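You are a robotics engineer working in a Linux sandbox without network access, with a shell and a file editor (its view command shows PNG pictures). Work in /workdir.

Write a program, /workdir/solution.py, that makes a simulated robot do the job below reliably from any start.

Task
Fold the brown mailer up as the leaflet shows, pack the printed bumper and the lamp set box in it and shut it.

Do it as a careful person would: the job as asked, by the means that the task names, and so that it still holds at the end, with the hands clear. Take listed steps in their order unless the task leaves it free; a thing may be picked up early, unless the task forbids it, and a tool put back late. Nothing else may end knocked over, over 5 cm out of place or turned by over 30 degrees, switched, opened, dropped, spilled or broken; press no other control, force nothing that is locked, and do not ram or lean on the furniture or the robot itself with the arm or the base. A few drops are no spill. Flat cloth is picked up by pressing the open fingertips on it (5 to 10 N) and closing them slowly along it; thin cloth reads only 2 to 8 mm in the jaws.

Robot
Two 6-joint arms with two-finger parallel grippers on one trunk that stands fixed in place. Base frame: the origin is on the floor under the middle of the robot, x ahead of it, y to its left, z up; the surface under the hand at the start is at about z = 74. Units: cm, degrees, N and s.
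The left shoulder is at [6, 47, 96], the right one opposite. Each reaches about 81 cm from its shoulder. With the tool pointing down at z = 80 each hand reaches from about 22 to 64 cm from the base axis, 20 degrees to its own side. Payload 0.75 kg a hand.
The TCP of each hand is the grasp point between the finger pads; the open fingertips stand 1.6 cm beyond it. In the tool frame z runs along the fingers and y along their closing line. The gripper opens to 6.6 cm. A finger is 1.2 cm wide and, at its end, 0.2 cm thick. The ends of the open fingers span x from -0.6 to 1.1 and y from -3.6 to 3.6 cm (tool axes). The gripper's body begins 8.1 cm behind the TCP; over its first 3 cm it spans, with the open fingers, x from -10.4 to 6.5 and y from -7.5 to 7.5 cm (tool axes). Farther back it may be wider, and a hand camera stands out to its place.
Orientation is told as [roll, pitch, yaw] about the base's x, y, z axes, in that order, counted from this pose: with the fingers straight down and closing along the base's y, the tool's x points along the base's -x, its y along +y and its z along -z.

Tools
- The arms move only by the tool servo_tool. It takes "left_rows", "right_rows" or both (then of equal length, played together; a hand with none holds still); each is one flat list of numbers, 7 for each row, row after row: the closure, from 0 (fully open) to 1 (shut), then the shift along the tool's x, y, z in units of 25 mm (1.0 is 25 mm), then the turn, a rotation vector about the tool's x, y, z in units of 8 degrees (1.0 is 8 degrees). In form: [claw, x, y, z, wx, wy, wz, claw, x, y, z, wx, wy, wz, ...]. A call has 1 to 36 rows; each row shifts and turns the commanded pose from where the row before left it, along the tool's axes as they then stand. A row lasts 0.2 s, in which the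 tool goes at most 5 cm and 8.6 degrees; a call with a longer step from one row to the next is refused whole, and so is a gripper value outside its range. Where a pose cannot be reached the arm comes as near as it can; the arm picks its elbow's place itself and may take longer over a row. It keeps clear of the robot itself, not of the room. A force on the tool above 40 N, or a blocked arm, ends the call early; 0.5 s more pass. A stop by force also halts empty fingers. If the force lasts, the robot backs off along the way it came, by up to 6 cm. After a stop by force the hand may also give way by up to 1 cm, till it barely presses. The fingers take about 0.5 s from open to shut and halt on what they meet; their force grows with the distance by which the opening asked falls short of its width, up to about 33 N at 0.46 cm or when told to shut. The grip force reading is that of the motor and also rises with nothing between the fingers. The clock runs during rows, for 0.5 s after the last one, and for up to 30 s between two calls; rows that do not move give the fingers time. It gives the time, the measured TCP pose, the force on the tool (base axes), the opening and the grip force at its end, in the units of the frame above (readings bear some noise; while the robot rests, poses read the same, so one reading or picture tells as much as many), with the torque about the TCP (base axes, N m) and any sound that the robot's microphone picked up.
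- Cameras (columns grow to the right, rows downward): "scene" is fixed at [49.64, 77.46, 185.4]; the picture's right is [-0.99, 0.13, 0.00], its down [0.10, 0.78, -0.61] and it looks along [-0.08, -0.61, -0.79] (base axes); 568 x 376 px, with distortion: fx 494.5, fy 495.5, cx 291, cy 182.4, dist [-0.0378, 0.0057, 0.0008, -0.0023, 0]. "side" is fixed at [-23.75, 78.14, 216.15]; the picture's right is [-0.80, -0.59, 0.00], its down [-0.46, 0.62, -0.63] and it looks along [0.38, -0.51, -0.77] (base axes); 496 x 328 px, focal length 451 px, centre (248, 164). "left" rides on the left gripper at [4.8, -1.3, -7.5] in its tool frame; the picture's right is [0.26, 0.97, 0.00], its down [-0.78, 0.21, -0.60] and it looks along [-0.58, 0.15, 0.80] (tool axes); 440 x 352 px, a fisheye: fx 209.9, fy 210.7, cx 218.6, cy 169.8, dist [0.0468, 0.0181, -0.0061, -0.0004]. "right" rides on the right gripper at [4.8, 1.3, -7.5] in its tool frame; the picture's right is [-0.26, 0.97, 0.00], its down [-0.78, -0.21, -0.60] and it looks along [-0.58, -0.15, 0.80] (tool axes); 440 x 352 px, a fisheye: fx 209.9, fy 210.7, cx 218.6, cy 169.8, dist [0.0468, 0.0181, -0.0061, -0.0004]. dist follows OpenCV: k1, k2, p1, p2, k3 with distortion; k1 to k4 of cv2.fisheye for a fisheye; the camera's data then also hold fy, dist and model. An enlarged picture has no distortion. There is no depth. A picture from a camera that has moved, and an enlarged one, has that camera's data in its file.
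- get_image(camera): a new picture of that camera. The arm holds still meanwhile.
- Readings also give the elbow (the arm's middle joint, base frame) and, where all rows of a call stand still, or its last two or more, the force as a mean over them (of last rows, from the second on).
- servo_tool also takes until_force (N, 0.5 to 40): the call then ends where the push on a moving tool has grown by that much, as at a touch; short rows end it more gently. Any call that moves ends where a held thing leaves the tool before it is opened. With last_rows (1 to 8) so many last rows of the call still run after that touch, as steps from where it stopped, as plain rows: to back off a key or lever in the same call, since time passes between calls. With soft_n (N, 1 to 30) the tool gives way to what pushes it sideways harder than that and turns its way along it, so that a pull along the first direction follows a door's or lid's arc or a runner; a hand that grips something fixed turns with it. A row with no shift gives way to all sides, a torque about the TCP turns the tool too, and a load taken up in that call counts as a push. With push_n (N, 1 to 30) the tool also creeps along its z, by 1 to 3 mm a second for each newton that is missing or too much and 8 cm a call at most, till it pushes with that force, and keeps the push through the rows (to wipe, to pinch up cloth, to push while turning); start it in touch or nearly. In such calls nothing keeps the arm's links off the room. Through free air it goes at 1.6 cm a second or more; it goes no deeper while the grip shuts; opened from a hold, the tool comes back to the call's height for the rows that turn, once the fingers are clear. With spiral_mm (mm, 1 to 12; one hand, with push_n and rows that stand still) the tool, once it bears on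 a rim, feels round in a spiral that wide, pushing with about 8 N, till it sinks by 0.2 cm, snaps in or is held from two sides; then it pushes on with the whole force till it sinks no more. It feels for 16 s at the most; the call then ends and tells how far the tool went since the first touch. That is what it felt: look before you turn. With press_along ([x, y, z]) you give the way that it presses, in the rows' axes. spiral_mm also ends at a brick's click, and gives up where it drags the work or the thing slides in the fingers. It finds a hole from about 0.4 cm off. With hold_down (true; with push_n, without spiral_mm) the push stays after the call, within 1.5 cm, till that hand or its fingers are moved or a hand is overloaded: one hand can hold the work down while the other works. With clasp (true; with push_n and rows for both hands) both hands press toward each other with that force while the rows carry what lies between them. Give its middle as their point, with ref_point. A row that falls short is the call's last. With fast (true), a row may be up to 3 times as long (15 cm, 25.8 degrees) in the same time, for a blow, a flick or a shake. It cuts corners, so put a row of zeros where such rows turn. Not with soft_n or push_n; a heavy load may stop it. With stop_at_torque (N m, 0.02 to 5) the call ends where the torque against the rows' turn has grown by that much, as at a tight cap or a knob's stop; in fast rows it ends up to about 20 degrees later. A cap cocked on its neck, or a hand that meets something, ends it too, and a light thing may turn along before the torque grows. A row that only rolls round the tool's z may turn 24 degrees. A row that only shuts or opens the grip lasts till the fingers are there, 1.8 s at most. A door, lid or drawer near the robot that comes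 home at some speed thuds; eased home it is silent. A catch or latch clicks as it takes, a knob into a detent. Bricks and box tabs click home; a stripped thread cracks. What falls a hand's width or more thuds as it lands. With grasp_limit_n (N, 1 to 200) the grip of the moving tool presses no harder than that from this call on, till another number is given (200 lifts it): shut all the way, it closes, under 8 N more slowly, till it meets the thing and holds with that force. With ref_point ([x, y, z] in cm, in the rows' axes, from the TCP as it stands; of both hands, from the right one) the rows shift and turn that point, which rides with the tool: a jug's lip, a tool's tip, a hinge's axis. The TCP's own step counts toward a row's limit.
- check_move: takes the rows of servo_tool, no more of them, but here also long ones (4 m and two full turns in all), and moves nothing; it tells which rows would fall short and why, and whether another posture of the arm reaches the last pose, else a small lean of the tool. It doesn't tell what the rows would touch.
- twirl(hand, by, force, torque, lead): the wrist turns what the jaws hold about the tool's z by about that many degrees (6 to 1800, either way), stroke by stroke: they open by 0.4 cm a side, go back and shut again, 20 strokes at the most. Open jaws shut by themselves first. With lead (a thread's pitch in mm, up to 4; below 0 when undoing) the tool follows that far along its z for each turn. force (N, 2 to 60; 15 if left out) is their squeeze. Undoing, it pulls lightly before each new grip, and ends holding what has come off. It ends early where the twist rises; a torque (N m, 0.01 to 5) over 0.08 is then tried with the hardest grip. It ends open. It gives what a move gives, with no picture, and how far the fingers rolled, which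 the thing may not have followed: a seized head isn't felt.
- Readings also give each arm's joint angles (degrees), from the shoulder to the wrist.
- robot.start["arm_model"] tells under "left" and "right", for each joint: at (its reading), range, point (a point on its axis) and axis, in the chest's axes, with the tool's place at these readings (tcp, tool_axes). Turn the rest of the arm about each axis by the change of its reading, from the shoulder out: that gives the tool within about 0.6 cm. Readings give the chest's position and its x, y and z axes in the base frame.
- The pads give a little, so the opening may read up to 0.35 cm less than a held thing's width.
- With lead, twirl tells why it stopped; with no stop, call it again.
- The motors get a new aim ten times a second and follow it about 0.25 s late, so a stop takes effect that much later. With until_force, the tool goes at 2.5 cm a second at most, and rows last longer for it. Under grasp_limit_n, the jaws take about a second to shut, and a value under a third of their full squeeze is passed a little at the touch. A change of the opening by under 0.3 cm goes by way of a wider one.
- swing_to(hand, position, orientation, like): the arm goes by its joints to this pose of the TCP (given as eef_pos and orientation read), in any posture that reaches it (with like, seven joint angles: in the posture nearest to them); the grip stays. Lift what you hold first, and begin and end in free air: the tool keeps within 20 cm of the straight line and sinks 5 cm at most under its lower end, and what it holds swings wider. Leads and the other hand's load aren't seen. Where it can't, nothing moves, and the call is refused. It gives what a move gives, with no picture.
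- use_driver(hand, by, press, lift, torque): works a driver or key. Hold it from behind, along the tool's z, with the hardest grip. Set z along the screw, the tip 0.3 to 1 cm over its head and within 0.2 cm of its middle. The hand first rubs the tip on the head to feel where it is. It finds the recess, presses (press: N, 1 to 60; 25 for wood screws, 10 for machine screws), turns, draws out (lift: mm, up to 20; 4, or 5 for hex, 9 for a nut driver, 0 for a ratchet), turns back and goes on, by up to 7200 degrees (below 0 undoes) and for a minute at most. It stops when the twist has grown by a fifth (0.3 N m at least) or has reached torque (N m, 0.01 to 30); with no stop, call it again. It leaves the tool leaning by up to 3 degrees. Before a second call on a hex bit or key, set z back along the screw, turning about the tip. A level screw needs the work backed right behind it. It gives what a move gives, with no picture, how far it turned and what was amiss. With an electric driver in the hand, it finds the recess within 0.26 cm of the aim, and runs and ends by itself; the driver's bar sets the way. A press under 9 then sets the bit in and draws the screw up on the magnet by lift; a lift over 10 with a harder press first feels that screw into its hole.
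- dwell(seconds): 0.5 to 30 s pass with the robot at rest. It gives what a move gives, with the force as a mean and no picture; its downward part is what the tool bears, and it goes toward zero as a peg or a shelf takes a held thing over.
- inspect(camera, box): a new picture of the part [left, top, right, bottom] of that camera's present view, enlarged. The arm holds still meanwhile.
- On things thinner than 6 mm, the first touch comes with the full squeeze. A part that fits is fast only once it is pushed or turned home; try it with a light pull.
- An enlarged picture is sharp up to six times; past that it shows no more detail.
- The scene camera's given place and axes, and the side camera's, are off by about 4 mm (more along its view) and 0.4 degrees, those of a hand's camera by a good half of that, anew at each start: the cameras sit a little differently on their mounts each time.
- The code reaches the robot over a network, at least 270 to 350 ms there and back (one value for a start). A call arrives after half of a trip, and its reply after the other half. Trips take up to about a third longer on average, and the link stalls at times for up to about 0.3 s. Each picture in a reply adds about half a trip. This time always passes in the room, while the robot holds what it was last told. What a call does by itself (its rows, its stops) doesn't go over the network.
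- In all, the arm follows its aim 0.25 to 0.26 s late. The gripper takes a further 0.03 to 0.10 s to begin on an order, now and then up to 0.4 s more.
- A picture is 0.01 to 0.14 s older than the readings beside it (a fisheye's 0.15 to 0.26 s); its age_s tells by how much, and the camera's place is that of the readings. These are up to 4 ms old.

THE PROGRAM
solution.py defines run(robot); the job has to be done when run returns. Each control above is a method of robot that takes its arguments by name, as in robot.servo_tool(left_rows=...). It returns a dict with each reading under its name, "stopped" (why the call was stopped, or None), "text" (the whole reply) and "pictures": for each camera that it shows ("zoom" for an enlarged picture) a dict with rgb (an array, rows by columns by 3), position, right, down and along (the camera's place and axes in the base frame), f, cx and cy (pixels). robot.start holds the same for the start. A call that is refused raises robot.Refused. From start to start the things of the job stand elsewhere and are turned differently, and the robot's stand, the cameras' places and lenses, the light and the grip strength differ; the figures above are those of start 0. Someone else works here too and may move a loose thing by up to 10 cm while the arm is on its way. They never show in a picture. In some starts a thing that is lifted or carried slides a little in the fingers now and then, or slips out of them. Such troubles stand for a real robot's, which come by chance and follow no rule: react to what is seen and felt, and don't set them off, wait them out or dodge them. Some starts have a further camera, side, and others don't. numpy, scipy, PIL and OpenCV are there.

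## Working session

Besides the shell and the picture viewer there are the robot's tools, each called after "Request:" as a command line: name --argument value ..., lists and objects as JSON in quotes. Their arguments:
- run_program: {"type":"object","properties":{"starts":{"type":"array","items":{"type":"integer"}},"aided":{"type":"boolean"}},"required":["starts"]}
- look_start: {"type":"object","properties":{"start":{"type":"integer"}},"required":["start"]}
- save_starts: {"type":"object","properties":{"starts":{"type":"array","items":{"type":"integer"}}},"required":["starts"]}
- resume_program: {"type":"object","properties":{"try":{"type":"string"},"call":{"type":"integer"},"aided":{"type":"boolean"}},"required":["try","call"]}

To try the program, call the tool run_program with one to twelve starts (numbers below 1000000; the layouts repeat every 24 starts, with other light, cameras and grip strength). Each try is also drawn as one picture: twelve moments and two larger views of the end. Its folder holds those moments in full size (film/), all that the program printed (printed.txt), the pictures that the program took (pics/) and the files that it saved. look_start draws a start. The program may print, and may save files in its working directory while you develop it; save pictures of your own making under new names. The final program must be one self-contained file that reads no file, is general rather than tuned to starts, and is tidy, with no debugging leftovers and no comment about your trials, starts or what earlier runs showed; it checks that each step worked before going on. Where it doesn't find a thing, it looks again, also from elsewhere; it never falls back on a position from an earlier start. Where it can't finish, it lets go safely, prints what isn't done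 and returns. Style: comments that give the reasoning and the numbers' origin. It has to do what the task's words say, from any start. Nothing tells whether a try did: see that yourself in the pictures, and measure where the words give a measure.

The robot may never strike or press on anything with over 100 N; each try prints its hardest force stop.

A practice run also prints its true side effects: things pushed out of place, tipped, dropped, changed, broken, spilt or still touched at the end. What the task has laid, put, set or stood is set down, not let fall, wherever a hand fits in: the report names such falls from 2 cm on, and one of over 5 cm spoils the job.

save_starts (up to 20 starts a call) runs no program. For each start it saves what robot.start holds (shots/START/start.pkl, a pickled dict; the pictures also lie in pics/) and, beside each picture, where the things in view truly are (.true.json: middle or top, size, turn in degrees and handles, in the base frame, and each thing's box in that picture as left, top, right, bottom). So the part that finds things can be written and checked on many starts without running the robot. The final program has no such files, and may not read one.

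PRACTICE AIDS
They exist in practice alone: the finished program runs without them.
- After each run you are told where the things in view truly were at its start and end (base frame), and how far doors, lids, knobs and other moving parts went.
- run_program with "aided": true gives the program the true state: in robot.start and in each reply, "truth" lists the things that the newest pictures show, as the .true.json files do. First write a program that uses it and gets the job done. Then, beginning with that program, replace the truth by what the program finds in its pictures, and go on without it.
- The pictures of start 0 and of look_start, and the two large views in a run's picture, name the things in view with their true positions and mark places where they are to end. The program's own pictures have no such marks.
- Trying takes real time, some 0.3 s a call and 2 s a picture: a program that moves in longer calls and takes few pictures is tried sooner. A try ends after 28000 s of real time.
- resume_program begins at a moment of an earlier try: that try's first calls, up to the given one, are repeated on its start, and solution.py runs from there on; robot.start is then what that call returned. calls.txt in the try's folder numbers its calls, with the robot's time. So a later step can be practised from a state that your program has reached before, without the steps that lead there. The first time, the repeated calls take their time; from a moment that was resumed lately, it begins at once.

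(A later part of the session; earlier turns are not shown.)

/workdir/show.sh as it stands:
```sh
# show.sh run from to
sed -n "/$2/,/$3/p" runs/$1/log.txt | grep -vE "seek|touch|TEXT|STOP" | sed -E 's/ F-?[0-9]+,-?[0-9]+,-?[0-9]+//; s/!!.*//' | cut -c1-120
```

```bash
cd /workdir && for s in 4 11 17 19; do echo "=== $s"; sed -n "/MARK raise_walls/,/UNFIN/p" runs/067_start$s/log.txt | grep -vE "TEXT" | sed -E 's/!!.*//' | cut -c1-150 | head -52; done
```

```text
=== 4
MARK raise_walls 181
   clock 328.9
183  |r -5.4,-2.4,8.7 e0.1,0.1,-0.3 F-9,-12,3 w5.05 |box -0.3,-0.0 0 B83
184 grab |r -5.1,-2.6,2.9 e0.1,-0.1,-0.3 F-8,-9,5 w0.17 |box -0.1,-0.0 0 B81 F90
185 carry |r -5.3,-2.7,3.0 e-0.1,-0.2,-0.3 F-1,1,-7 w0.17 |box -0.3,-0.1 1 t1 F88
186 pressed |r -5.2,-2.5,2.8 e0.5,0.8,-0.5 F-9,-11,18 w0.17 |box -0.1,0.0 0 B79
189 look l ok q0.84 n33 m-0.2,-0.2,-0.0 r0.1,-0.0,0.0 |box -0.2,-0.0 0.1
192 sweep |l -6.0,11.4,3.5 e-0.4,0.2,-0.3 F-10,4,9 w4.78 |box -0.2,-0.0 0 Lfe33 Lo0
193 sweep |l -4.5,8.8,3.6 e-0.1,0.3,-0.4 F-10,9,8 w4.68 |box -0.2,-0.0 0 Lfe88
194 sweep |l -4.7,7.0,3.6 e0.0,0.6,-0.5 F-2,6,6 w1.40 |box 0.0,-0.0 0 Lfe155
195 clamp |l -4.6,6.9,3.6 e0.3,0.7,-0.4 F5,7,6 w0.41 |box 0.0,-0.0 -1 Lfe172
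197 free |l -3.9,16.1,7.4 e-0.2,0.1,-0.1 F11,-5,-13 w3.00 |box 0.1,0.1 0 Lfe100
199 look l ok q0.82 n31 m-0.6,-0.2,-0.0 r-0.0,0.0,0.8 |box -0.1,-0.1 0.9
202 sweep |l 5.8,11.4,3.5 e0.1,0.1,-0.2 F16,-3,-12 w4.82 |box -0.1,-0.1 1 B86 Lbe42
203 sweep |l 4.6,8.7,3.7 e0.1,0.2,-0.3 F-3,4,-9 w4.62 |box -0.1,-0.1 1 B84 Lbe89
204 sweep |l 5.7,7.5,3.7 e1.0,1.1,-0.4 F-13,16,8 w1.44 |box 0.5,-0.6 -3 B90 F86 Lbe102 
205 clamp |l 6.1,7.5,3.5 e1.1,1.3,-0.5 F-11,16,7 w0.03 |box 0.5,-0.6 -4 B93 Lbe105
206 missed |l 5.7,15.4,3.9 e-0.1,-0.1,-0.1 F14,-4,-12 w2.52 |box 0.5,-0.7 -4 B84 Lbe58
208 look l ok q0.75 n31 m-2.1,0.3,-0.1 r0.2,0.1,4.1 |box -0.2,-0.4 -0.2
211 sweep |l 5.6,11.3,3.5 e0.0,0.0,-0.3 F17,-3,-13 w5.00 |box -0.2,-0.4 1
212 sweep |l 4.5,8.6,3.8 e0.1,0.1,-0.2 F-0,2,-8 w4.79 |box -0.2,-0.3 1 B81 Lbe87
213 sweep |l 5.8,7.8,3.9 e1.1,1.5,-0.1 F-15,17,9 w1.38 |box 0.2,-0.5 -2 B78 Lbe97
214 clamp |l 6.3,7.7,4.0 e1.3,1.5,-0.0 F-15,17,11 w0.00 |box 0.2,-0.5 -2 B81 Lbe114
215 missed |l 5.7,15.5,3.8 e-0.1,-0.0,-0.2 F16,-5,-13 w2.54 |box 0.3,-0.6 -2 B70 Lbe61
217 look l ok q0.77 n31 m-1.2,0.6,-0.0 r0.0,0.1,2.5 |box -0.1,-0.1 0.3
220 sweep |l 5.4,11.2,3.3 e0.0,-0.0,-0.4 F18,-4,-12 w5.34 |box -0.1,-0.1 0
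221 sweep |l 4.3,8.5,3.7 e-0.0,0.0,-0.3 F-7,5,-6 w4.88 |box -0.0,-0.2 0 B66 Lbe87
222 sweep |l 4.9,6.6,3.9 e0.1,0.2,-0.2 F-17,7,8 w1.37 |box -0.0,-0.2 0 B65 Lbe144
223 clamp |l 5.0,6.3,3.7 e0.1,0.1,-0.3 F-18,7,7 w0.02 |box -0.0,-0.1 0 Lbe138
224 missed |l 5.7,15.4,3.7 e-0.1,-0.1,-0.3 F17,-3,-13 w2.50 |box -0.0,-0.1 0 B63 Lbe78
UNFINISHED the left back ear is not folded in
=== 11
MARK raise_walls 156
   clock 297.0
159 grab |r -5.0,-2.5,2.9 e0.2,0.0,-0.3 F-5,-7,6 w0.17 |box -0.0,-0.0 0 B84 F90
160 carry |r -5.2,-2.4,3.2 e0.0,0.1,-0.1 F-4,-3,-4 w0.17 |box 0.0,0.1 0 t1 F88 
161 pressed |r -5.2,-2.5,2.8 e0.8,1.1,-0.5 F-11,-13,20 w0.17 |box 0.0,-0.1 0 Ro0
164 look l ok q0.85 n33 m-0.1,0.3,-0.0 r-0.1,-0.1,0.2 |box 0.1,0.3 0.2
167 sweep |l -5.9,11.2,3.5 e-0.3,-0.1,-0.2 F-10,6,9 w4.77 |box 0.2,0.4 0 Lfe39
168 sweep |l -4.6,8.6,3.7 e-0.2,0.1,-0.3 F-10,9,8 w4.63 |box 0.2,0.4 0 Lfe96
169 sweep |l -4.7,6.7,3.7 e0.1,0.3,-0.4 F-1,5,6 w1.16 |box 0.4,0.3 -1 Lfe162
170 clamp |l -4.6,6.6,3.6 e0.4,0.4,-0.4 F7,2,5 w0.53 |box 0.4,0.3 -1 Lfe172
172 free |l -3.9,16.0,7.3 e-0.2,0.0,-0.2 F11,-6,-12 w3.05 |box 0.4,0.4 -1 Lfe100
174 look l ok q0.83 n31 m-0.6,-0.3,-0.0 r-0.0,0.0,0.8 |box 0.1,0.2 0.0
177 sweep |l 5.9,11.4,3.5 e0.2,0.1,-0.2 F15,-4,-12 w4.80 |box 0.1,0.2 0 B90 Lbe39
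178 sweep |l 4.6,8.8,3.8 e0.2,0.3,-0.2 F-2,4,-9 w4.62 |box 0.1,0.2 0 t1 B87 Lbe87
179 sweep |l 5.6,7.7,3.8 e0.9,1.3,-0.3 F-13,18,10 w1.40 |box 0.6,-0.2 -3 B90 F86 Lbe102 
180 clamp |l 6.1,7.7,3.7 e1.1,1.5,-0.3 F-12,17,9 w0.03 |box 0.7,-0.3 -4 B93 Lbe99
181 missed |l 5.8,15.6,3.9 e0.1,0.1,-0.1 F14,-5,-12 w2.44 |box 0.7,-0.3 -4 B88 Lbe54
183 look l ok q0.71 n31 m-2.0,0.4,-0.0 r0.1,0.1,3.6 |box 0.1,0.1 -0.4
186 sweep |l 5.5,11.3,3.3 e-0.0,-0.0,-0.4 F17,-4,-13 w4.99 |box 0.1,0.2 -0
187 sweep |l 4.4,8.6,3.6 e0.1,0.1,-0.4 F-3,2,-9 w4.82 |box 0.1,0.2 -0 B84 Lbe89
188 sweep |l 5.8,7.9,3.8 e1.1,1.5,-0.2 F-15,17,9 w1.42 |box 0.4,-0.1 -2 B82 Lbe102 
189 clamp |l 6.2,7.8,3.7 e1.3,1.6,-0.3 F-16,18,10 w0.00 |box 0.5,-0.2 -3 B88
190 missed |l 5.8,15.5,3.8 e0.0,-0.0,-0.2 F17,-4,-13 w2.48 |box 0.5,-0.2 -3 Lbe60
192 look l ok q0.71 n31 m-1.4,0.5,0.0 r-0.1,-0.1,2.7 |box 0.0,0.1 -0.8
195 sweep |l 5.3,11.2,3.4 e-0.1,-0.1,-0.4 F17,-3,-12 w5.28 |box 0.0,0.2 0
196 sweep |l 4.4,8.7,3.6 e0.1,0.2,-0.4 F-3,3,-7 w4.94 |box 0.0,0.2 0 B84 Lbe90
197 sweep |l 5.9,8.1,3.7 e1.2,1.8,-0.4 F-17,19,9 w1.42 |box 0.1,0.1 -1 B76 Lbe102 
198 clamp |l 6.3,8.1,3.6 e1.3,1.9,-0.4 F-17,19,8 w0.01 |box 0.3,-0.1 -2 B79 Lbe110
199 missed |l 5.5,15.5,3.7 e-0.2,-0.0,-0.3 F16,-4,-13 w2.52 |box 0.1,0.2 0 B76 Lbe62
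UNFINISHED the left back ear is not folded in
=== 17
MARK raise_walls 135
   clock 260.2
138 grab |r -5.2,-2.6,3.2 e0.0,-0.1,-0.0 F-3,-6,5 w0.19 |box -0.2,-0.4 0 B84 F90
139 carry |r -5.6,-2.5,3.2 e-0.4,-0.0,-0.1 F6,8,-10 w0.19 |box -0.5,-0.4 0 Ro-0 
140 pressed |r -5.2,-2.5,3.1 e0.4,0.7,-0.2 F-9,-13,21 w0.19 |box -0.2,-0.4 0 F88
143 look l ok q0.83 n33 m-0.1,-0.2,-0.1 r0.3,0.1,0.5 |box -0.0,-0.3 0.5
146 sweep |l -5.8,11.3,3.5 e-0.1,0.0,-0.2 F-9,5,7 w4.79 |box -0.0,-0.3 0 Lfe38
147 sweep |l -4.4,8.5,3.6 e0.0,0.0,-0.4 F-8,8,7 w4.66 |box -0.0,-0.3 0 Lfe92
148 sweep |l -4.6,6.6,3.6 e0.1,0.3,-0.5 F0,4,6 w1.19 |box 0.3,-0.4 -2 Lfe160
149 clamp |l -4.7,6.6,3.4 e0.3,0.4,-0.6 F4,3,5 w0.45 |box 0.2,-0.4 -1 Lfe172
151 free |l -3.9,16.1,7.4 e-0.2,0.1,-0.1 F10,-4,-10 w2.99 |box 0.3,-0.3 -1 Lfe100
153 look l ok q0.78 n31 m-0.7,-0.1,-0.1 r-0.0,0.0,1.2 |box 0.0,-0.5 0.7
156 sweep |l 5.7,11.4,3.4 e0.1,0.1,-0.3 F14,-4,-13 w4.75 |box 0.0,-0.5 1 B88 Lbe39
157 sweep |l 4.7,8.7,3.8 e0.3,0.2,-0.2 F-2,4,-7 w4.66 |box 0.0,-0.5 1 B83 Lbe87
158 sweep |l 5.8,7.6,3.9 e1.1,1.2,-0.1 F-11,17,9 w1.41 |box 0.5,-0.9 -3 B85 F87 Lbe97
159 clamp |l 6.2,7.5,3.9 e1.2,1.3,-0.1 F-11,17,10 w0.03 |box 0.6,-1.0 -4 B92
160 missed |l 5.6,15.6,3.8 e-0.2,0.1,-0.2 F12,-4,-12 w2.51 |box 0.6,-1.0 -3 B87 Lbe54
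162 look l ok q0.73 n31 m-1.9,0.4,-0.0 r0.3,-0.0,3.8 |box 0.1,-0.6 0.3
165 sweep |l 5.3,11.4,3.3 e-0.2,0.1,-0.4 F16,-3,-12 w5.00 |box 0.1,-0.6 0
166 sweep |l 4.5,8.6,3.7 e0.1,0.1,-0.3 F-0,3,-8 w4.80 |box 0.1,-0.5 0 B84 Lbe86
167 sweep |l 5.9,7.8,3.8 e1.2,1.5,-0.2 F-13,17,9 w1.38 |box 0.3,-0.7 -2 B77 Lbe96
168 clamp |l 6.3,7.7,3.9 e1.3,1.5,-0.1 F-14,17,10 w0.00 |box 0.4,-0.8 -3 B82 Lbe100
169 missed |l 5.7,15.7,3.9 e-0.1,0.2,-0.1 F13,-4,-11 w2.49 |box 0.4,-0.8 -3 B76 Lbe54
171 look l ok q0.76 n31 m-1.4,0.5,-0.0 r0.1,0.0,2.6 |box -0.1,-0.5 -0.1
174 sweep |l 5.2,11.4,3.3 e-0.2,0.1,-0.5 F16,-3,-11 w5.29 |box -0.1,-0.4 1
175 sweep |l 4.3,8.4,3.8 e-0.0,-0.1,-0.2 F-0,1,-8 w4.91 |box -0.1,-0.4 1
176 sweep |l 4.9,6.9,3.8 e0.2,0.5,-0.2 F-14,5,8 w1.15 |box 0.0,-0.5 -0 B92 Lbe20
177 clamp |l 5.1,6.5,3.9 e0.1,0.3,-0.1 F-18,10,10 w0.20 |box 0.0,-0.5 -0 B94 Lbe8
178 missed |l 5.5,15.4,3.7 e-0.3,-0.1,-0.3 F15,-4,-11 w2.48 |box 0.0,-0.5 -0 B84 Lbe28
UNFINISHED the left back ear is not folded in
=== 19
MARK raise_walls 149
   clock 281.8
152 grab |r -5.1,-2.5,3.1 e0.1,0.0,-0.1 F-6,-7,4 w0.19 |box 0.4,-0.6 1 B83 F90
153 carry |r -5.5,-2.3,3.0 e-0.3,0.2,-0.3 F9,13,-10 w0.19 |box 0.1,-0.5 0
154 pressed |r -5.2,-2.5,3.0 e0.1,1.0,-0.3 F-11,-12,22 w0.19 |box 0.4,-0.7 0 F88 Ro0
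157 look l ok q0.81 n33 m0.0,0.1,-0.0 r0.1,-0.0,-0.3 |box 0.4,-0.5 -0.3
160 sweep |l -5.8,11.3,3.7 e-0.1,0.0,-0.0 F-10,4,7 w4.77 |box 0.5,-0.5 -0 Lfe36
161 sweep |l -4.4,8.7,3.8 e0.1,0.2,-0.2 F-9,8,7 w4.63 |box 0.5,-0.5 -0 Lfe85
162 sweep |l -3.6,8.0,3.8 e1.2,1.6,-0.3 F-4,27,12 w1.46 |box 1.0,-0.9 -2 Lfe94
163 clamp |l -4.0,7.1,3.6 e1.0,0.9,-0.4 F2,8,6 w0.02 |box 1.2,-0.8 -0 F86 Lfe161
164 missed |l -5.5,15.5,4.4 e0.2,0.0,0.4 F9,-4,-12 w2.48 |box 0.5,-0.0 4 B81 Lfe86
166 look l ok q0.74 n33 m1.1,-0.6,-0.2 r-0.1,0.0,-3.3 |box 0.4,-0.6 0.7
169 sweep |l -5.5,11.3,3.7 e0.1,0.0,-0.1 F-9,5,9 w5.10 |box 0.5,-0.6 1
170 sweep |l -4.4,8.5,3.9 e-0.0,-0.0,-0.1 F-8,7,8 w4.80 |box 0.5,-0.6 -0
171 sweep |l -4.6,6.4,3.9 e0.1,0.1,-0.2 F-7,8,7 w1.43 |box 0.7,-0.7 -1 Lfe155
172 clamp |l -4.5,6.4,3.9 e0.5,0.2,-0.1 F9,-2,1 w0.45 |box 0.8,-0.8 -1 F88 Lfe172
174 free |l -3.9,15.8,7.8 e-0.2,-0.2,0.3 F9,-5,-11 w2.99 |box 0.8,-0.7 -1 Lfe101
176 look l ok q0.81 n31 m-0.9,-0.1,-0.2 r0.1,0.2,1.6 |box 0.5,-0.7 0.2
179 sweep |l 5.8,11.2,3.7 e0.1,-0.0,-0.0 F13,-3,-12 w4.76 |box 0.5,-0.7 0 B89 F86 Lbe38
180 sweep |l 4.7,8.5,4.1 e0.3,0.0,0.1 F-3,4,-7 w4.61 |box 0.5,-0.6 0 t1 B84 Lbe84
181 sweep |l 5.8,7.2,4.3 e1.0,0.9,0.2 F-11,17,11 w1.45 |box 1.0,-1.1 -4 Lbe97
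182 clamp |l 6.2,7.1,4.3 e1.2,0.9,0.3 F-11,17,12 w0.01 |box 1.0,-1.2 -5 B90 Lbe101
183 missed |l 5.7,15.5,4.1 e-0.1,-0.0,0.1 F11,-5,-12 w2.49 |box 1.1,-1.2 -5 B80 Lbe53
185 look l ok q0.72 n31 m-2.2,0.5,-0.0 r-0.4,0.2,4.4 |box 0.5,-0.8 -0.5
188 sweep |l 5.6,11.0,3.5 e0.1,-0.3,-0.2 F14,-3,-12 w5.01 |box 0.5,-0.7 -0
189 sweep |l 4.5,8.5,3.8 e0.1,-0.0,-0.2 F-2,2,-8 w4.83 |box 0.5,-0.7 -0 B78 Lbe85
190 sweep |l 5.5,7.1,3.8 e0.8,0.7,-0.3 F-13,12,9 w1.35 |box 0.5,-0.8 -0 B65 Lbe137
191 clamp |l 5.1,6.3,3.6 e0.1,0.1,-0.4 F-13,6,7 w0.00 |box 0.5,-0.8 -0 B67 Lbe134
192 missed |l 5.6,15.4,4.0 e-0.2,-0.1,0.0 F14,-4,-12 w2.51 |box 0.6,-0.7 -0 Lbe76 Rbe-10
194 look l ok q0.80 n31 m-0.3,0.3,0.1 r-0.1,-0.0,0.5 |box 0.5,-0.5 0.0
197 sweep |l 5.3,11.3,3.8 e-0.1,0.1,0.1 F14,-3,-11 w5.29 |box 0.5,-0.5 0
198 sweep |l 4.2,8.7,4.0 e-0.1,0.2,-0.0 F-2,2,-8 w4.86 |box 0.5,-0.5 0 Lbe82
199 sweep |l 4.8,6.5,4.1 e0.1,0.1,0.1 F-13,7,8 w1.33 |box 0.5,-0.5 0 B62 Lbe136
200 clamp |l 4.9,6.3,4.0 e-0.1,0.1,-0.0 F-14,6,7 w0.00 |box 0.5,-0.5 0 Lbe130
201 missed |l 5.6,15.7,4.3 e-0.2,0.2,0.3 F14,-4,-11 w2.44 |box 0.6,-0.5 0 B66 Lbe76
UNFINISHED the left back ear is not folded in
```

```bash
cd /workdir && for s in 10 12 14 20 21 23; do echo "=== $s"; sed -n "/MARK raise_walls/,/MARK fold_ears/p" runs/067_start$s/log.txt | grep -E "sweep|clamp|pressed|STATE" | sed -E 's/!!.*//; s/ F-?[0-9]+,-?[0-9]+,-?[0-9]+//' | cut -c1-150 | awk '/pressed|STATE/{print;next} /clamp/{print p2; print p1; print; next} {p2=p1;p1=$0}'; done
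```

```text
=== 10
140 pressed |r -5.2,-2.5,2.9 e0.3,0.5,-0.4 w0.16 |box -0.2,-0.3 0
147 sweep |l -4.5,8.7,3.6 e-0.0,0.2,-0.4 w4.69 |box -0.1,-0.3 0 Lfe90
148 sweep |l -4.6,6.8,3.7 e0.1,0.4,-0.4 w1.39 |box 0.2,-0.5 -1 Lfe157
149 clamp |l -4.6,6.7,3.6 e0.4,0.5,-0.4 w0.44 |box 0.2,-0.5 -1 F90 Lfe172
157 sweep |l 4.8,8.6,3.8 e0.3,0.1,-0.2 w4.63 |box -0.1,-0.6 -0 t1 B86 Lbe89
158 sweep |l 5.9,7.4,3.8 e1.2,1.1,-0.3 w1.43 |box 0.4,-1.1 -4 Lbe103
159 clamp |l 6.2,7.4,3.6 e1.2,1.2,-0.4 w0.02 |box 0.5,-1.2 -5 B93 Lbe105
166 sweep |l 4.6,8.5,3.8 e0.3,0.0,-0.2 w4.73 |box -0.1,-0.7 -1 B83 Lbe89
167 sweep |l 5.8,7.8,3.8 e1.1,1.4,-0.2 w1.39 |box 0.1,-0.9 -3 B81 Lbe102
168 clamp |l 6.2,7.7,3.7 e1.2,1.5,-0.3 w0.00 |box 0.2,-1.1 -4 B89 Lbe100
175 sweep |l 4.5,8.5,3.8 e0.2,0.0,-0.2 w4.87 |box -0.2,-0.6 0 B84 Lbe91
176 sweep |l 5.0,6.7,3.9 e0.3,0.3,-0.2 w1.41 |box -0.2,-0.6 0 B86 Lbe151
177 clamp |l 5.1,6.5,3.9 e0.2,0.3,-0.1 w0.47 |box -0.1,-0.6 0 B90 Lbe172
189 pressed |l -5.2,2.5,2.9 e0.9,-0.6,-0.4 w0.21 |box -0.2,-0.9 1
196 sweep |r -4.5,-8.7,3.6 e-0.1,-0.2,-0.4 w4.59 |box -0.1,-0.2 1 Rfe93
197 sweep |r -4.7,-6.6,3.7 e0.0,-0.3,-0.4 w1.34 |box -0.0,-0.2 1 Lfe89 Rfe158
198 clamp |r -4.8,-6.6,3.6 e0.2,-0.4,-0.4 w0.55 |box -0.0,-0.2 1 Rfe172
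206 sweep |r 4.6,-8.7,3.7 e0.2,-0.2,-0.3 w4.62 |box -0.3,-0.1 -1 t1 B88 Rbe91
207 sweep |r 4.9,-6.6,3.9 e0.2,-0.3,-0.2 w1.42 |box -0.2,-0.1 -1 B86 Rbe152 
208 clamp |r 5.1,-6.4,3.9 e0.1,-0.2,-0.1 w0.47 |box -0.1,-0.1 0 B91 Rbe172 
   STATE B87 F87 Lbe100 Lfe84 Rbe100 Rfe100 Rw1 (array([41.6, -1.7, 74.2]), 2.0, 0)
=== 12
143 pressed |r -5.2,-2.5,3.0 e0.5,0.8,-0.3 w0.18 |box 0.4,-0.2 0 F87
150 sweep |l -4.5,8.5,3.7 e-0.0,0.0,-0.3 w4.68 |box 0.5,-0.4 0 Lfe93
151 sweep |l -4.6,6.6,3.7 e0.2,0.3,-0.3 w1.23 |box 0.7,-0.5 -1 Lfe161
152 clamp |l -4.5,6.5,3.6 e0.5,0.3,-0.4 w0.51 |box 0.7,-0.5 -1 F89 Lfe172
160 sweep |l 4.5,8.5,3.6 e0.0,-0.0,-0.4 w4.67 |box 0.5,-0.4 0 B85 Lbe91
161 sweep |l 5.0,6.5,3.9 e0.2,0.1,-0.2 w1.19 |box 0.5,-0.4 0 B92 Lbe156
162 clamp |l 5.1,6.3,3.8 e0.1,0.1,-0.2 w0.39 |box 0.5,-0.4 0 B95 Lbe172
174 pressed |l -5.2,2.5,3.0 e0.6,-0.6,-0.3 w0.19 |box 0.3,-0.6 1 F87
181 sweep |r -4.5,-8.7,3.8 e-0.0,-0.2,-0.2 w4.70 |box 0.3,0.0 1 Rfe91
182 sweep |r -4.6,-6.7,3.7 e0.1,-0.4,-0.4 w1.20 |box 0.5,0.1 3 B82 Rfe160
183 clamp |r -4.7,-6.7,3.7 e0.3,-0.5,-0.3 w0.47 |box 0.5,0.1 2 F89 Rfe172
191 sweep |r 4.6,-8.7,3.5 e0.2,-0.2,-0.4 w4.61 |box 0.3,0.1 -0 t1 B89 Rbe90
192 sweep |r 5.0,-6.7,3.9 e0.2,-0.3,-0.2 w1.38 |box 0.3,0.1 -0 B87 Rbe153 
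193 clamp |r 5.2,-6.5,3.9 e0.2,-0.3,-0.1 w0.52 |box 0.4,0.1 1 B91 Rbe172 
   STATE B86 F86 Lbe100 Lfe100 Rbe100 Rfe100 Rw1 (array([42.1, -1.4, 74.2]), 3.0, 0)
=== 14
135 pressed |r -5.2,-2.5,2.7 e0.4,0.4,-0.6 w0.15 |box -0.2,-0.1 0
142 sweep |l -4.3,8.5,3.8 e0.2,0.0,-0.2 w4.65 |box 0.0,-0.3 -0 Lfe94
143 sweep |l -4.5,6.6,3.7 e0.3,0.2,-0.4 w1.22 |box 0.4,-0.5 -1 Lfe163
144 clamp |l -4.5,6.5,3.7 e0.5,0.3,-0.3 w0.49 |box 0.3,-0.4 -1 F90 Lfe172
152 sweep |l 4.8,8.7,3.9 e0.4,0.2,-0.0 w4.64 |box 0.1,-0.5 -0 B84 Lbe89
153 sweep |l 5.0,6.7,3.8 e0.3,0.4,-0.2 w1.41 |box 0.1,-0.5 -0 B89 F88 Lbe149
154 clamp |l 5.3,6.5,3.9 e0.3,0.3,-0.1 w0.50 |box 0.2,-0.5 -0 B92 Lbe172
166 pressed |l -5.2,2.5,2.7 e0.6,-0.5,-0.6 w0.20 |box -0.1,-0.6 1 F88
173 sweep |r -4.6,-8.7,3.6 e-0.1,-0.2,-0.4 w4.64 |box 0.0,-0.3 1 Rfe98
174 sweep |r -4.7,-6.7,3.6 e0.0,-0.3,-0.4 w1.36 |box 0.1,-0.3 2 Rfe162
175 clamp |r -4.6,-6.6,3.6 e0.3,-0.4,-0.4 w0.52 |box 0.1,-0.3 2 Rfe172
183 sweep |r 4.6,-8.6,3.9 e0.2,-0.1,-0.1 w4.61 |box -0.1,-0.0 -0 t1 B88 Rbe91
184 sweep |r 4.9,-6.6,3.9 e0.2,-0.3,-0.2 w1.41 |box -0.1,-0.0 1 Rbe151 
185 clamp |r 5.2,-6.4,3.9 e0.2,-0.2,-0.1 w0.51 |box 0.0,-0.0 1 B92 Lfe89 Rbe172 
   STATE B87 F87 Lbe100 Lfe89 Rbe100 Rfe100 Rw1 (array([41.5, -1.3, 74.2]), 2.0, 0)
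=== 20
128 pressed |r -5.2,-2.5,2.8 e0.7,0.5,-0.5 w0.17 |box 0.4,-0.3 -1 F87
135 sweep |l -4.7,8.6,3.8 e-0.2,0.1,-0.2 w4.66 |box 0.2,-0.3 -1 Lfe93
136 sweep |l -4.7,6.8,3.7 e0.1,0.4,-0.4 w1.21 |box 0.5,-0.5 -3 Lfe159
137 clamp |l -4.6,6.7,3.5 e0.3,0.5,-0.5 w0.51 |box 0.5,-0.5 -3 F89 Lfe172
145 sweep |l 4.5,8.6,4.0 e0.1,0.1,0.0 w4.68 |box 0.3,-0.4 0 B84 Lbe92
146 sweep |l 4.9,6.6,4.0 e0.1,0.2,-0.0 w1.42 |box 0.4,-0.4 0 B89 Lbe153
147 clamp |l 5.2,6.4,4.0 e0.2,0.2,0.0 w0.57 |box 0.4,-0.5 -1 B91 Lbe172
159 pressed |l -5.2,2.5,2.7 e0.8,-0.3,-0.6 w0.22 |box 0.3,-0.8 1 t1
166 sweep |r -4.4,-8.6,3.7 e0.1,-0.1,-0.3 w4.65 |box 0.4,-0.3 2 t1 Rfe96
167 sweep |r -4.5,-6.5,3.7 e0.2,-0.1,-0.3 w1.21 |box 0.4,-0.3 2 Lfe85 Rfe160
168 clamp |r -4.6,-6.5,3.6 e0.4,-0.3,-0.4 w0.55 |box 0.4,-0.3 2 Rfe172
176 sweep |r 4.9,-8.6,3.9 e0.4,-0.1,-0.1 w4.64 |box 0.2,-0.2 -1 t1 B87 Lfe82 Rbe92
177 sweep |r 5.5,-6.7,3.7 e0.8,-0.3,-0.3 w1.72 |box 0.5,-0.1 1 B84 F88 Lfe77 Rbe145 
178 clamp |r 5.5,-6.5,3.7 e0.5,-0.3,-0.3 w0.46 |box 0.5,0.0 2 B92 Lfe76 Rbe172
   STATE B86 F87 Lbe100 Lfe75 Lo1 Lw1 Rbe101 Rfe100 Rw1 tuck-1 (array([42.2, -1.2, 74.2]), 4.0, 0)
=== 21
134 pressed |r -5.2,-2.5,2.9 e0.2,0.5,-0.4 w0.19 |box -0.5,-0.4 0
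141 sweep |l -4.4,8.5,3.6 e0.1,0.0,-0.4 w4.66 |box -0.3,-0.4 -0 Lfe95
142 sweep |l -4.4,6.6,3.7 e0.3,0.2,-0.3 w1.37 |box -0.1,-0.6 -1 Lfe158
143 clamp |l -4.4,6.5,3.7 e0.6,0.3,-0.3 w0.49 |box -0.1,-0.6 -1 Lfe172
151 sweep |l 4.7,8.7,3.7 e0.3,0.2,-0.3 w4.62 |box -0.4,-0.5 -0 B84 Lbe89
152 sweep |l 5.9,7.6,3.8 e1.2,1.2,-0.2 w1.44 |box 0.1,-0.9 -4 B88 F87 Lbe102
153 clamp |l 6.3,7.5,3.7 e1.3,1.3,-0.3 w0.00 |box 0.2,-1.1 -5 B93
160 sweep |l 4.6,8.6,3.6 e0.2,0.1,-0.4 w4.76 |box -0.5,-0.3 -0 B83 Lbe94
161 sweep |l 5.1,6.7,3.8 e0.4,0.3,-0.2 w1.39 |box -0.5,-0.3 -0 B86 Lbe153
162 clamp |l 5.3,6.5,3.9 e0.3,0.3,-0.1 w0.49 |box -0.4,-0.4 -1 B90 Lbe172
174 pressed |l -5.2,2.5,2.9 e0.8,-0.7,-0.4 w0.21 |box -0.4,-0.6 0 F87
181 sweep |r -4.5,-8.7,3.6 e-0.1,-0.2,-0.4 w4.70 |box -0.4,-0.2 0 Rfe94
182 sweep |r -4.6,-6.7,3.6 e0.1,-0.4,-0.4 w1.42 |box -0.1,-0.1 1 B80 Rfe159
183 clamp |r -4.6,-6.7,3.6 e0.4,-0.5,-0.4 w0.52 |box -0.1,-0.1 1 F89 Rfe172
191 sweep |r 4.8,-8.7,3.9 e0.4,-0.2,-0.1 w4.68 |box -0.5,-0.1 -1 t2 B89 Rbe94
192 sweep |r 5.1,-6.6,3.8 e0.4,-0.3,-0.2 w1.40 |box -0.4,-0.1 -1 B86 F87 Rbe154 
193 clamp |r 5.4,-6.5,3.8 e0.4,-0.3,-0.2 w0.61 |box -0.3,-0.1 0 B89 Rbe172 
   STATE B86 F87 Lbe100 Lfe95 Rbe100 Rfe100 Rw1 (array([41.5, -1.4, 74.2]), 3.0, 0)
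=== 23
158 pressed |r -5.2,-2.5,2.6 e0.2,0.9,-0.7 w0.19 |box 0.1,-0.7 0 B84 Ro0
165 sweep |l -4.4,8.7,3.7 e0.1,0.2,-0.2 w4.65 |box 0.2,-0.4 -0 Lfe91
166 sweep |l -4.4,6.7,3.9 e0.3,0.4,-0.2 w1.38 |box 0.5,-0.6 -2 F88 Lfe153
167 clamp |l -4.4,6.6,3.9 e0.6,0.4,-0.1 w0.43 |box 0.6,-0.6 -2 F90 Lfe172
175 sweep |l 4.5,8.6,3.9 e0.1,0.1,-0.1 w4.66 |box 0.3,-0.6 0 B86 Lbe90
176 sweep |l 5.8,7.5,3.9 e1.1,1.1,-0.1 w1.38 |box 0.8,-1.0 -4 B88 F86 Lbe103
177 clamp |l 6.2,7.5,3.9 e1.2,1.3,-0.1 w0.01 |box 0.9,-1.2 -5 B93
184 sweep |l 4.5,8.5,4.0 e0.2,-0.0,-0.0 w4.73 |box 0.3,-0.7 -0 B86 Lbe90
185 sweep |l 5.9,7.8,4.0 e1.1,1.4,-0.1 w1.38 |box 0.5,-0.9 -1 B80 Lbe102
186 clamp |l 6.2,7.7,3.9 e1.2,1.5,-0.1 w0.00 |box 0.6,-1.1 -3 B86 Lbe107
193 sweep |l 4.4,8.4,4.1 e0.1,-0.1,0.1 w4.91 |box 0.2,-0.6 0 B84 Lbe91
194 sweep |l 4.9,6.7,4.0 e0.2,0.4,-0.0 w1.25 |box 0.2,-0.6 0 B88 Lbe152
195 clamp |l 5.1,6.5,4.0 e0.1,0.3,0.0 w0.42 |box 0.2,-0.6 0 B90 Lbe172
207 pressed |l -5.2,2.5,2.7 e0.8,-0.5,-0.6 w0.18 |box 0.2,-0.9 1 Lfe96
214 sweep |r -4.5,-8.7,3.7 e-0.1,-0.2,-0.2 w4.69 |box 0.2,-0.3 1 Rfe94
215 sweep |r -4.7,-6.7,3.8 e0.1,-0.3,-0.3 w1.39 |box 0.3,-0.4 1 Lfe94 Rfe161
216 clamp |r -4.7,-6.7,3.8 e0.3,-0.5,-0.2 w0.48 |box 0.3,-0.4 1 Lfe92 Rfe172
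224 sweep |r 4.8,-8.7,3.8 e0.4,-0.2,-0.1 w4.66 |box -0.0,-0.3 -0 t2 B89 Rbe94
225 sweep |r 5.0,-6.5,4.0 e0.3,-0.2,-0.1 w1.42 |box 0.1,-0.3 -0 B86 F88 Rbe155 
226 clamp |r 5.2,-6.4,3.9 e0.2,-0.2,-0.1 w0.47 |box 0.2,-0.2 1 B92 Lfe89 Rbe172 
   STATE B87 F88 Lbe100 Lfe88 Lo1 Rbe100 Rfe100 Ri1 Rt1 Rw1 (array([41.9, -1.8, 74.2]), 2.0, 0)
```

```bash
cd /workdir && for s in 10 12 14 20 21 23; do echo "=== $s"; sed -n "/MARK pack_both/,/DONE/p" runs/067_start$s/log.txt | grep -vE "TEXT" | sed -E 's/ F-?[0-9]+,-?[0-9]+,-?[0-9]+//; s/!!.*//' | cut -c1-130 | grep -E "cap68|cap52|enter|push|off|home|STATE|ITEM|STOP"; done
```

```text
=== 10
435 cap52,112 |l -2.0,1.7,9.9 e-0.2,-0.3,0.1 w3.82 |box -0.3,0.2 -1 lid53 tuck113
437 cap68,112 |l -2.5,1.7,7.8 e0.0,-0.3,0.2 w3.81 |box -0.3,0.3 -1 lid65
438 enter |l -3.5,2.1,9.2 e0.7,0.1,0.2 w6.38 |box -0.3,0.3 -1 F90 lid72 tuck103
439 push |l -3.9,2.1,7.6 e0.7,0.1,0.1 w6.34 |box -0.3,0.3 -1 lid82 tuck96
440 push |l -4.1,2.0,6.6 e0.6,0.0,0.1 w6.36 |box -0.3,0.3 -1 lid89 tuck91
441 push |l -4.1,2.0,6.1 e0.6,0.0,0.5 w6.34 |box -0.3,0.3 -1 lid91 tuck88
443 off |l -4.3,2.1,6.9 e0.3,0.1,-0.3 w6.32 |box -0.3,0.4 -1
444 off |l -4.2,2.3,11.7 e0.4,0.3,-0.5 w6.32 |box -0.3,0.4 -1
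   STATE B91 F89 Lbe90 Lfe90 Li99 Lo90 Lt80 Lw95 Rbe91 Rfe90 Ri97 Ro90 Rt82 Rw100 lid91 tuck88 (array([37.1, -1.5, 74.1]), -1.0, 0
448 home |l -3.5,-0.1,6.2 e0.1,-0.1,-0.2 w0.00 |box -0.3,0.4 -1
449 home |l -3.5,-0.1,6.0 e0.1,-0.1,0.4 w0.00 |box -0.3,0.4 -1
450 home |l -3.4,-0.1,6.0 e0.2,-0.1,1.0 w0.00 |box -0.2,0.4 -1
452 off |l -3.5,0.1,6.5 e0.1,0.1,-0.5 w0.00 |box -0.2,0.4 -1
453 off |l -3.5,0.1,11.5 e0.1,0.1,-0.5 w0.00 |box -0.2,0.4 -1
   STOP 455 stopped in row 1 (right hand): the force on the tool changed by as much as was asked; the commanded pose now lies on t
   STATE B91 F89 Lbe90 Lfe90 Li99 Lo90 Lt80 Lw95 Rbe90 Rfe90 Ri97 Ro90 Rt82 Rw100 lid92 tuck88 (array([37.2, -1.5, 74.1]), -1.0, 0
   STATE B91 F89 Lbe90 Lfe90 Li99 Lo90 Lt80 Lw95 Rbe90 Rfe90 Ri97 Ro90 Rt82 Rw100 lid92 tuck88 (array([37.2, -1.5, 74.1]), -1.0, 0
   ITEM printed bumper [-1.4  0.9  1.1] -89 0
   ITEM lamp set box [ 2.1 -2.   1.2] -91 0
=== 12
403 cap52,112 |l -2.1,1.9,9.7 e-0.3,-0.1,-0.0 w4.16 |box 0.3,0.4 1 tuck110
405 cap68,112 |l -2.5,2.0,7.6 e0.0,-0.0,0.0 w3.96 |box 0.4,0.5 -0 lid65 tuck114
406 enter |l -3.5,2.0,9.2 e0.7,0.0,0.2 w6.35 |box 0.5,0.5 -0 F88 lid70 tuck102
407 push |l -4.0,2.0,7.7 e0.6,0.0,0.1 w6.32 |box 0.5,0.5 -0 lid80 tuck98
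408 push |l -4.2,2.2,6.3 e0.4,0.2,-0.2 w6.32 |box 0.5,0.5 -0 lid90 tuck90
409 push |l -4.3,2.2,5.8 e0.4,0.2,0.2 w6.31 |box 0.5,0.5 -0 lid91 tuck88
411 off |l -4.3,2.1,6.8 e0.3,0.1,-0.3 w6.33 |box 0.5,0.5 1
412 off |l -4.3,2.4,11.6 e0.3,0.4,-0.6 w6.33 |box 0.5,0.5 1
   STATE B91 F88 Lbe90 Lfe90 Li99 Lo90 Lt80 Lw94 Rbe91 Rfe90 Ri98 Ro90 Rt81 Rw100 lid91 tuck88 (array([38.1, -0.6, 74.1]), 3.0, 0)
416 home |l -3.5,0.1,6.0 e0.1,0.1,-0.4 w0.02 |box 0.5,0.5 1
417 home |l -3.4,0.0,5.8 e0.2,0.0,0.2 w0.02 |box 0.5,0.5 1
418 home |l -3.3,-0.2,5.8 e0.3,-0.2,0.8 w0.02 |box 0.5,0.5 1
420 off |l -3.4,0.1,6.3 e0.2,0.1,-0.7 w0.02 |box 0.5,0.5 1
421 off |l -3.4,0.1,11.4 e0.2,0.1,-0.6 w0.02 |box 0.5,0.6 1
   STOP 423 stopped in row 1 (right hand): the force on the tool changed by as much as was asked; the commanded pose now lies on t
   STATE B91 F88 Lbe90 Lfe90 Li99 Lo90 Lt80 Lw94 Rbe91 Rfe90 Ri98 Ro90 Rt81 Rw100 lid92 tuck88 (array([38.1, -0.5, 74.1]), 3.0, 0)
   STATE B91 F88 Lbe90 Lfe90 Li99 Lo90 Lt80 Lw94 Rbe91 Rfe90 Ri98 Ro90 Rt81 Rw100 lid92 tuck88 (array([38.1, -0.5, 74.1]), 3.0, 0)
   ITEM printed bumper [-1.   0.7  1.1] -87 0
   ITEM lamp set box [ 2.8 -2.2  1.2] 88 0
=== 14
391 cap52,112 |l -1.8,1.8,10.0 e-0.0,-0.2,0.2 w3.66 |box 0.0,0.3 1 tuck116
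393 cap68,112 |l -2.5,2.0,7.6 e0.1,0.0,0.0 w3.65 |box 0.2,0.3 -0 lid67
394 enter |l -3.4,2.1,9.1 e0.8,0.1,0.2 w6.19 |box 0.2,0.3 -0 F89 lid72 tuck102
395 push |l -3.9,2.1,7.5 e0.7,0.1,0.0 w6.19 |box 0.2,0.3 -0 lid82 tuck96
396 push |l -4.2,2.2,6.5 e0.5,0.2,0.0 w6.20 |box 0.2,0.3 -0 lid89 tuck91
397 push |l -4.2,2.2,5.9 e0.5,0.2,0.3 w6.15 |box 0.2,0.3 -0 lid91 tuck88
399 off |l -4.3,2.2,6.9 e0.3,0.2,-0.3 w6.19 |box 0.2,0.3 -0
400 off |l -4.2,2.3,11.8 e0.4,0.3,-0.4 w6.19 |box 0.2,0.3 -0
   STATE B91 F89 Lbe90 Lfe90 Li97 Lo90 Lt83 Lw94 Rbe91 Rfe90 Ri95 Ro90 Rt84 Rw100 lid91 tuck88 (array([37.7, -0.4, 74.1]), 2.0, 0)
404 home |l -3.5,0.2,6.0 e0.1,0.2,-0.4 w0.00 |box 0.3,0.4 -0
405 home |l -3.5,0.2,5.9 e0.1,0.2,0.3 w0.00 |box 0.3,0.4 -0
406 home |l -3.2,0.1,5.9 e0.4,0.1,0.9 w0.00 |box 0.3,0.4 -0 B89 lid93 tuck86
408 off |l -3.4,0.2,6.5 e0.2,0.2,-0.5 w0.00 |box 0.3,0.3 -0
409 off |l -3.4,0.2,11.4 e0.2,0.2,-0.6 w0.00 |box 0.3,0.3 -0
   STOP 411 stopped in row 1 (right hand): the force on the tool changed by as much as was asked; the commanded pose now lies on t
   STATE B88 F89 Lbe89 Lfe90 Li96 Lo90 Lt83 Lw94 Rbe90 Rfe90 Ri95 Ro90 Rt84 Rw100 lid94 tuck85 (array([37.8, -0.4, 74.1]), 2.0, 0)
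   STATE B88 F89 Lbe89 Lfe90 Li96 Lo90 Lt83 Lw94 Rbe90 Rfe90 Ri95 Ro90 Rt84 Rw100 lid94 tuck85 (array([37.8, -0.4, 74.1]), 2.0, 0)
   ITEM printed bumper [-1.1  0.   1.1] 88 0
   ITEM lamp set box [ 2.5 -2.1  1.2] 88 0
=== 20
430 cap52,112 |l -1.9,1.6,10.2 e-0.1,-0.4,0.5 w4.17 |box 0.1,0.4 1 tuck115
432 cap68,112 |l -2.4,1.7,7.9 e0.2,-0.3,0.3 w3.79 |box 0.5,0.4 -1 lid64
433 enter |l -3.4,2.1,9.1 e0.8,0.1,0.1 w6.29 |box 0.5,0.4 -1 lid72 tuck104
434 push |l -3.7,2.0,7.7 e0.8,-0.0,0.2 w6.23 |box 0.5,0.5 -1 lid80 tuck98
435 push |l -3.9,2.0,6.8 e0.7,0.0,0.3 w6.27 |box 0.5,0.5 -1 F89 lid86 tuck93
436 push |l -3.9,1.9,5.9 e0.7,-0.1,0.3 w6.26 |box 0.5,0.5 -1 lid91 tuck88
438 off |l -4.1,2.0,7.0 e0.5,-0.0,-0.2 w6.26 |box 0.6,0.5 -1
439 off |l -4.0,2.3,11.9 e0.6,0.3,-0.3 w6.26 |box 0.6,0.5 -1
   STATE B91 F89 Lbe90 Lfe90 Li96 Lo90 Lt83 Lw94 Rbe91 Rfe90 Ri96 Ro90 Rt84 Rw100 lid91 tuck88 (array([38.4, -0.6, 74.1]), 0.0, 0)
443 home |l -3.4,0.1,6.0 e0.2,0.1,-0.4 w0.02 |box 0.6,0.5 -1
444 home |l -3.3,-0.1,5.9 e0.3,-0.1,0.3 w0.02 |box 0.6,0.5 -1
445 home |l -3.2,-0.3,5.9 e0.4,-0.3,0.9 w0.02 |box 0.6,0.5 -1
447 off |l -3.2,-0.0,6.7 e0.4,-0.0,-0.3 w0.02 |box 0.6,0.5 -1
448 off |l -3.3,0.2,11.6 e0.3,0.2,-0.4 w0.02 |box 0.6,0.6 -1
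   STOP 450 stopped in row 1 (right hand): the force on the tool changed by as much as was asked; the commanded pose now lies on t
   STATE B91 F89 Lbe90 Lfe90 Li96 Lo90 Lt83 Lw94 Rbe91 Rfe90 Ri96 Ro90 Rt84 Rw100 lid91 tuck88 (array([38.4, -0.5, 74.1]), 0.0, 0)
   STATE B91 F89 Lbe90 Lfe90 Li96 Lo90 Lt83 Lw94 Rbe91 Rfe90 Ri96 Ro90 Rt84 Rw100 lid91 tuck88 (array([38.4, -0.5, 74.1]), 0.0, 0)
   ITEM printed bumper [-0.9  0.   1.1] -92 0
   ITEM lamp set box [ 2.5 -2.4  1.2] 87 0
=== 21
408 cap52,112 |l -2.1,1.9,9.6 e-0.3,-0.1,-0.1 w3.82 |box -0.7,0.2 1 lid50 tuck119
410 cap68,112 |l -2.6,2.0,7.6 e-0.0,-0.0,-0.1 w3.77 |box -0.7,0.2 1 lid65
411 enter |l -3.6,2.1,9.2 e0.6,0.1,0.2 w6.41 |box -0.7,0.2 1 lid70 tuck104
412 push |l -4.0,2.1,7.7 e0.6,0.1,0.2 w6.36 |box -0.7,0.2 1 lid80 tuck99
413 push |l -4.2,2.2,6.5 e0.4,0.2,0.0 w6.38 |box -0.7,0.2 1 F89 lid88 tuck91
414 push |l -4.2,2.1,5.9 e0.5,0.1,0.3 w6.35 |box -0.7,0.2 1 lid91 tuck88
416 off |l -4.4,2.1,6.8 e0.2,0.1,-0.3 w6.37 |box -0.7,0.2 1
417 off |l -4.4,2.3,11.5 e0.2,0.3,-0.6 w6.37 |box -0.7,0.2 1
   STATE B91 F89 Lbe90 Lfe90 Li94 Lo90 Lt86 Lw94 Rbe91 Rfe90 Ri99 Ro90 Rt80 Rw97 lid91 tuck88 (array([37. , -0.7, 74.1]), 2.0, 0)
421 home |l -3.5,0.2,5.9 e0.1,0.2,-0.5 w0.00 |box -0.7,0.3 1
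422 home |l -3.4,0.1,5.9 e0.2,0.1,0.3 w0.00 |box -0.6,0.3 1
423 home |l -3.2,0.1,5.9 e0.4,0.1,0.9 w0.00 |box -0.6,0.3 1 B89 lid94 tuck86
425 off |l -3.5,0.2,6.3 e0.1,0.2,-0.7 w0.00 |box -0.6,0.3 1
426 off |l -3.4,0.2,11.3 e0.2,0.2,-0.7 w0.00 |box -0.6,0.3 1
   STOP 428 stopped in row 1 (right hand): the force on the tool changed by as much as was asked; the commanded pose now lies on t
   STATE B88 F89 Lbe89 Lfe90 Li94 Lo90 Lt86 Lw94 Rbe91 Rfe90 Ri99 Ro90 Rt80 Rw97 lid94 tuck85 (array([37.1, -0.7, 74.1]), 2.0, 0)
   STATE B88 F89 Lbe89 Lfe90 Li94 Lo90 Lt86 Lw94 Rbe91 Rfe90 Ri99 Ro90 Rt80 Rw97 lid94 tuck85 (array([37.1, -0.7, 74.1]), 2.0, 0)
   ITEM printed bumper [-2.1  0.2  1.1] -89 0
   ITEM lamp set box [ 1.7 -2.   1.2] -89 0
=== 23
438 cap52,112 |l -2.0,1.6,10.0 e-0.2,-0.4,0.3 w4.16 |box 0.2,0.1 0 tuck113
440 cap68,112 |l -2.5,1.7,7.7 e0.1,-0.3,0.0 w3.72 |box 0.2,0.1 0 lid63 tuck120
441 enter |l -3.5,1.8,9.2 e0.7,-0.2,0.2 w6.37 |box 0.2,0.2 0 lid68 tuck105
442 push |l -3.9,1.8,7.7 e0.7,-0.2,0.2 w6.35 |box 0.2,0.2 0 lid78 tuck100
443 push |l -4.3,1.9,6.8 e0.4,-0.1,0.3 w6.35 |box 0.2,0.2 0 F89 lid84 tuck95
444 push |l -4.3,2.0,5.9 e0.4,-0.0,0.3 w6.31 |box 0.2,0.2 0 lid90 tuck90
446 off |l -4.4,2.0,6.9 e0.2,-0.0,-0.3 w6.34 |box 0.2,0.2 0
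447 off |l -4.3,2.0,11.7 e0.3,0.0,-0.5 w6.34 |box 0.2,0.2 0
   STATE B91 F89 Lbe90 Lfe90 Li90 Lo90 Lt89 Lw91 Rbe91 Rfe90 Ri94 Ro90 Rt85 Rw96 lid91 tuck89 (array([38. , -0.8, 74.1]), 1.0, 0)
451 home |l -3.5,-0.2,6.2 e0.1,-0.2,-0.2 w0.02 |box 0.2,0.2 0
452 home |l -3.5,-0.2,5.7 e0.1,-0.2,0.1 w0.02 |box 0.2,0.2 1
453 home |l -3.4,-0.2,5.7 e0.2,-0.2,0.7 w0.02 |box 0.3,0.2 1 lid92 tuck88
455 off |l -3.4,-0.1,6.7 e0.2,-0.1,-0.3 w0.02 |box 0.3,0.2 1
456 off |l -3.5,-0.0,11.7 e0.1,-0.0,-0.3 w0.02 |box 0.3,0.2 1
   STOP 458 stopped in row 1 (right hand): the force on the tool changed by as much as was asked; the commanded pose now lies on t
   STATE B91 F89 Lbe90 Lfe90 Li90 Lo90 Lt89 Lw91 Rbe91 Rfe90 Ri94 Ro90 Rt85 Rw96 lid92 tuck88 (array([38.1, -0.7, 74.1]), 2.0, 0)
   STATE B91 F89 Lbe90 Lfe90 Li90 Lo90 Lt89 Lw91 Rbe91 Rfe90 Ri94 Ro90 Rt85 Rw96 lid92 tuck88 (array([38.1, -0.7, 74.1]), 2.0, 0)
   ITEM printed bumper [-1.1  0.8  1.1] -90 0
   ITEM lamp set box [ 2.4 -1.9  1.2] 92 0
```

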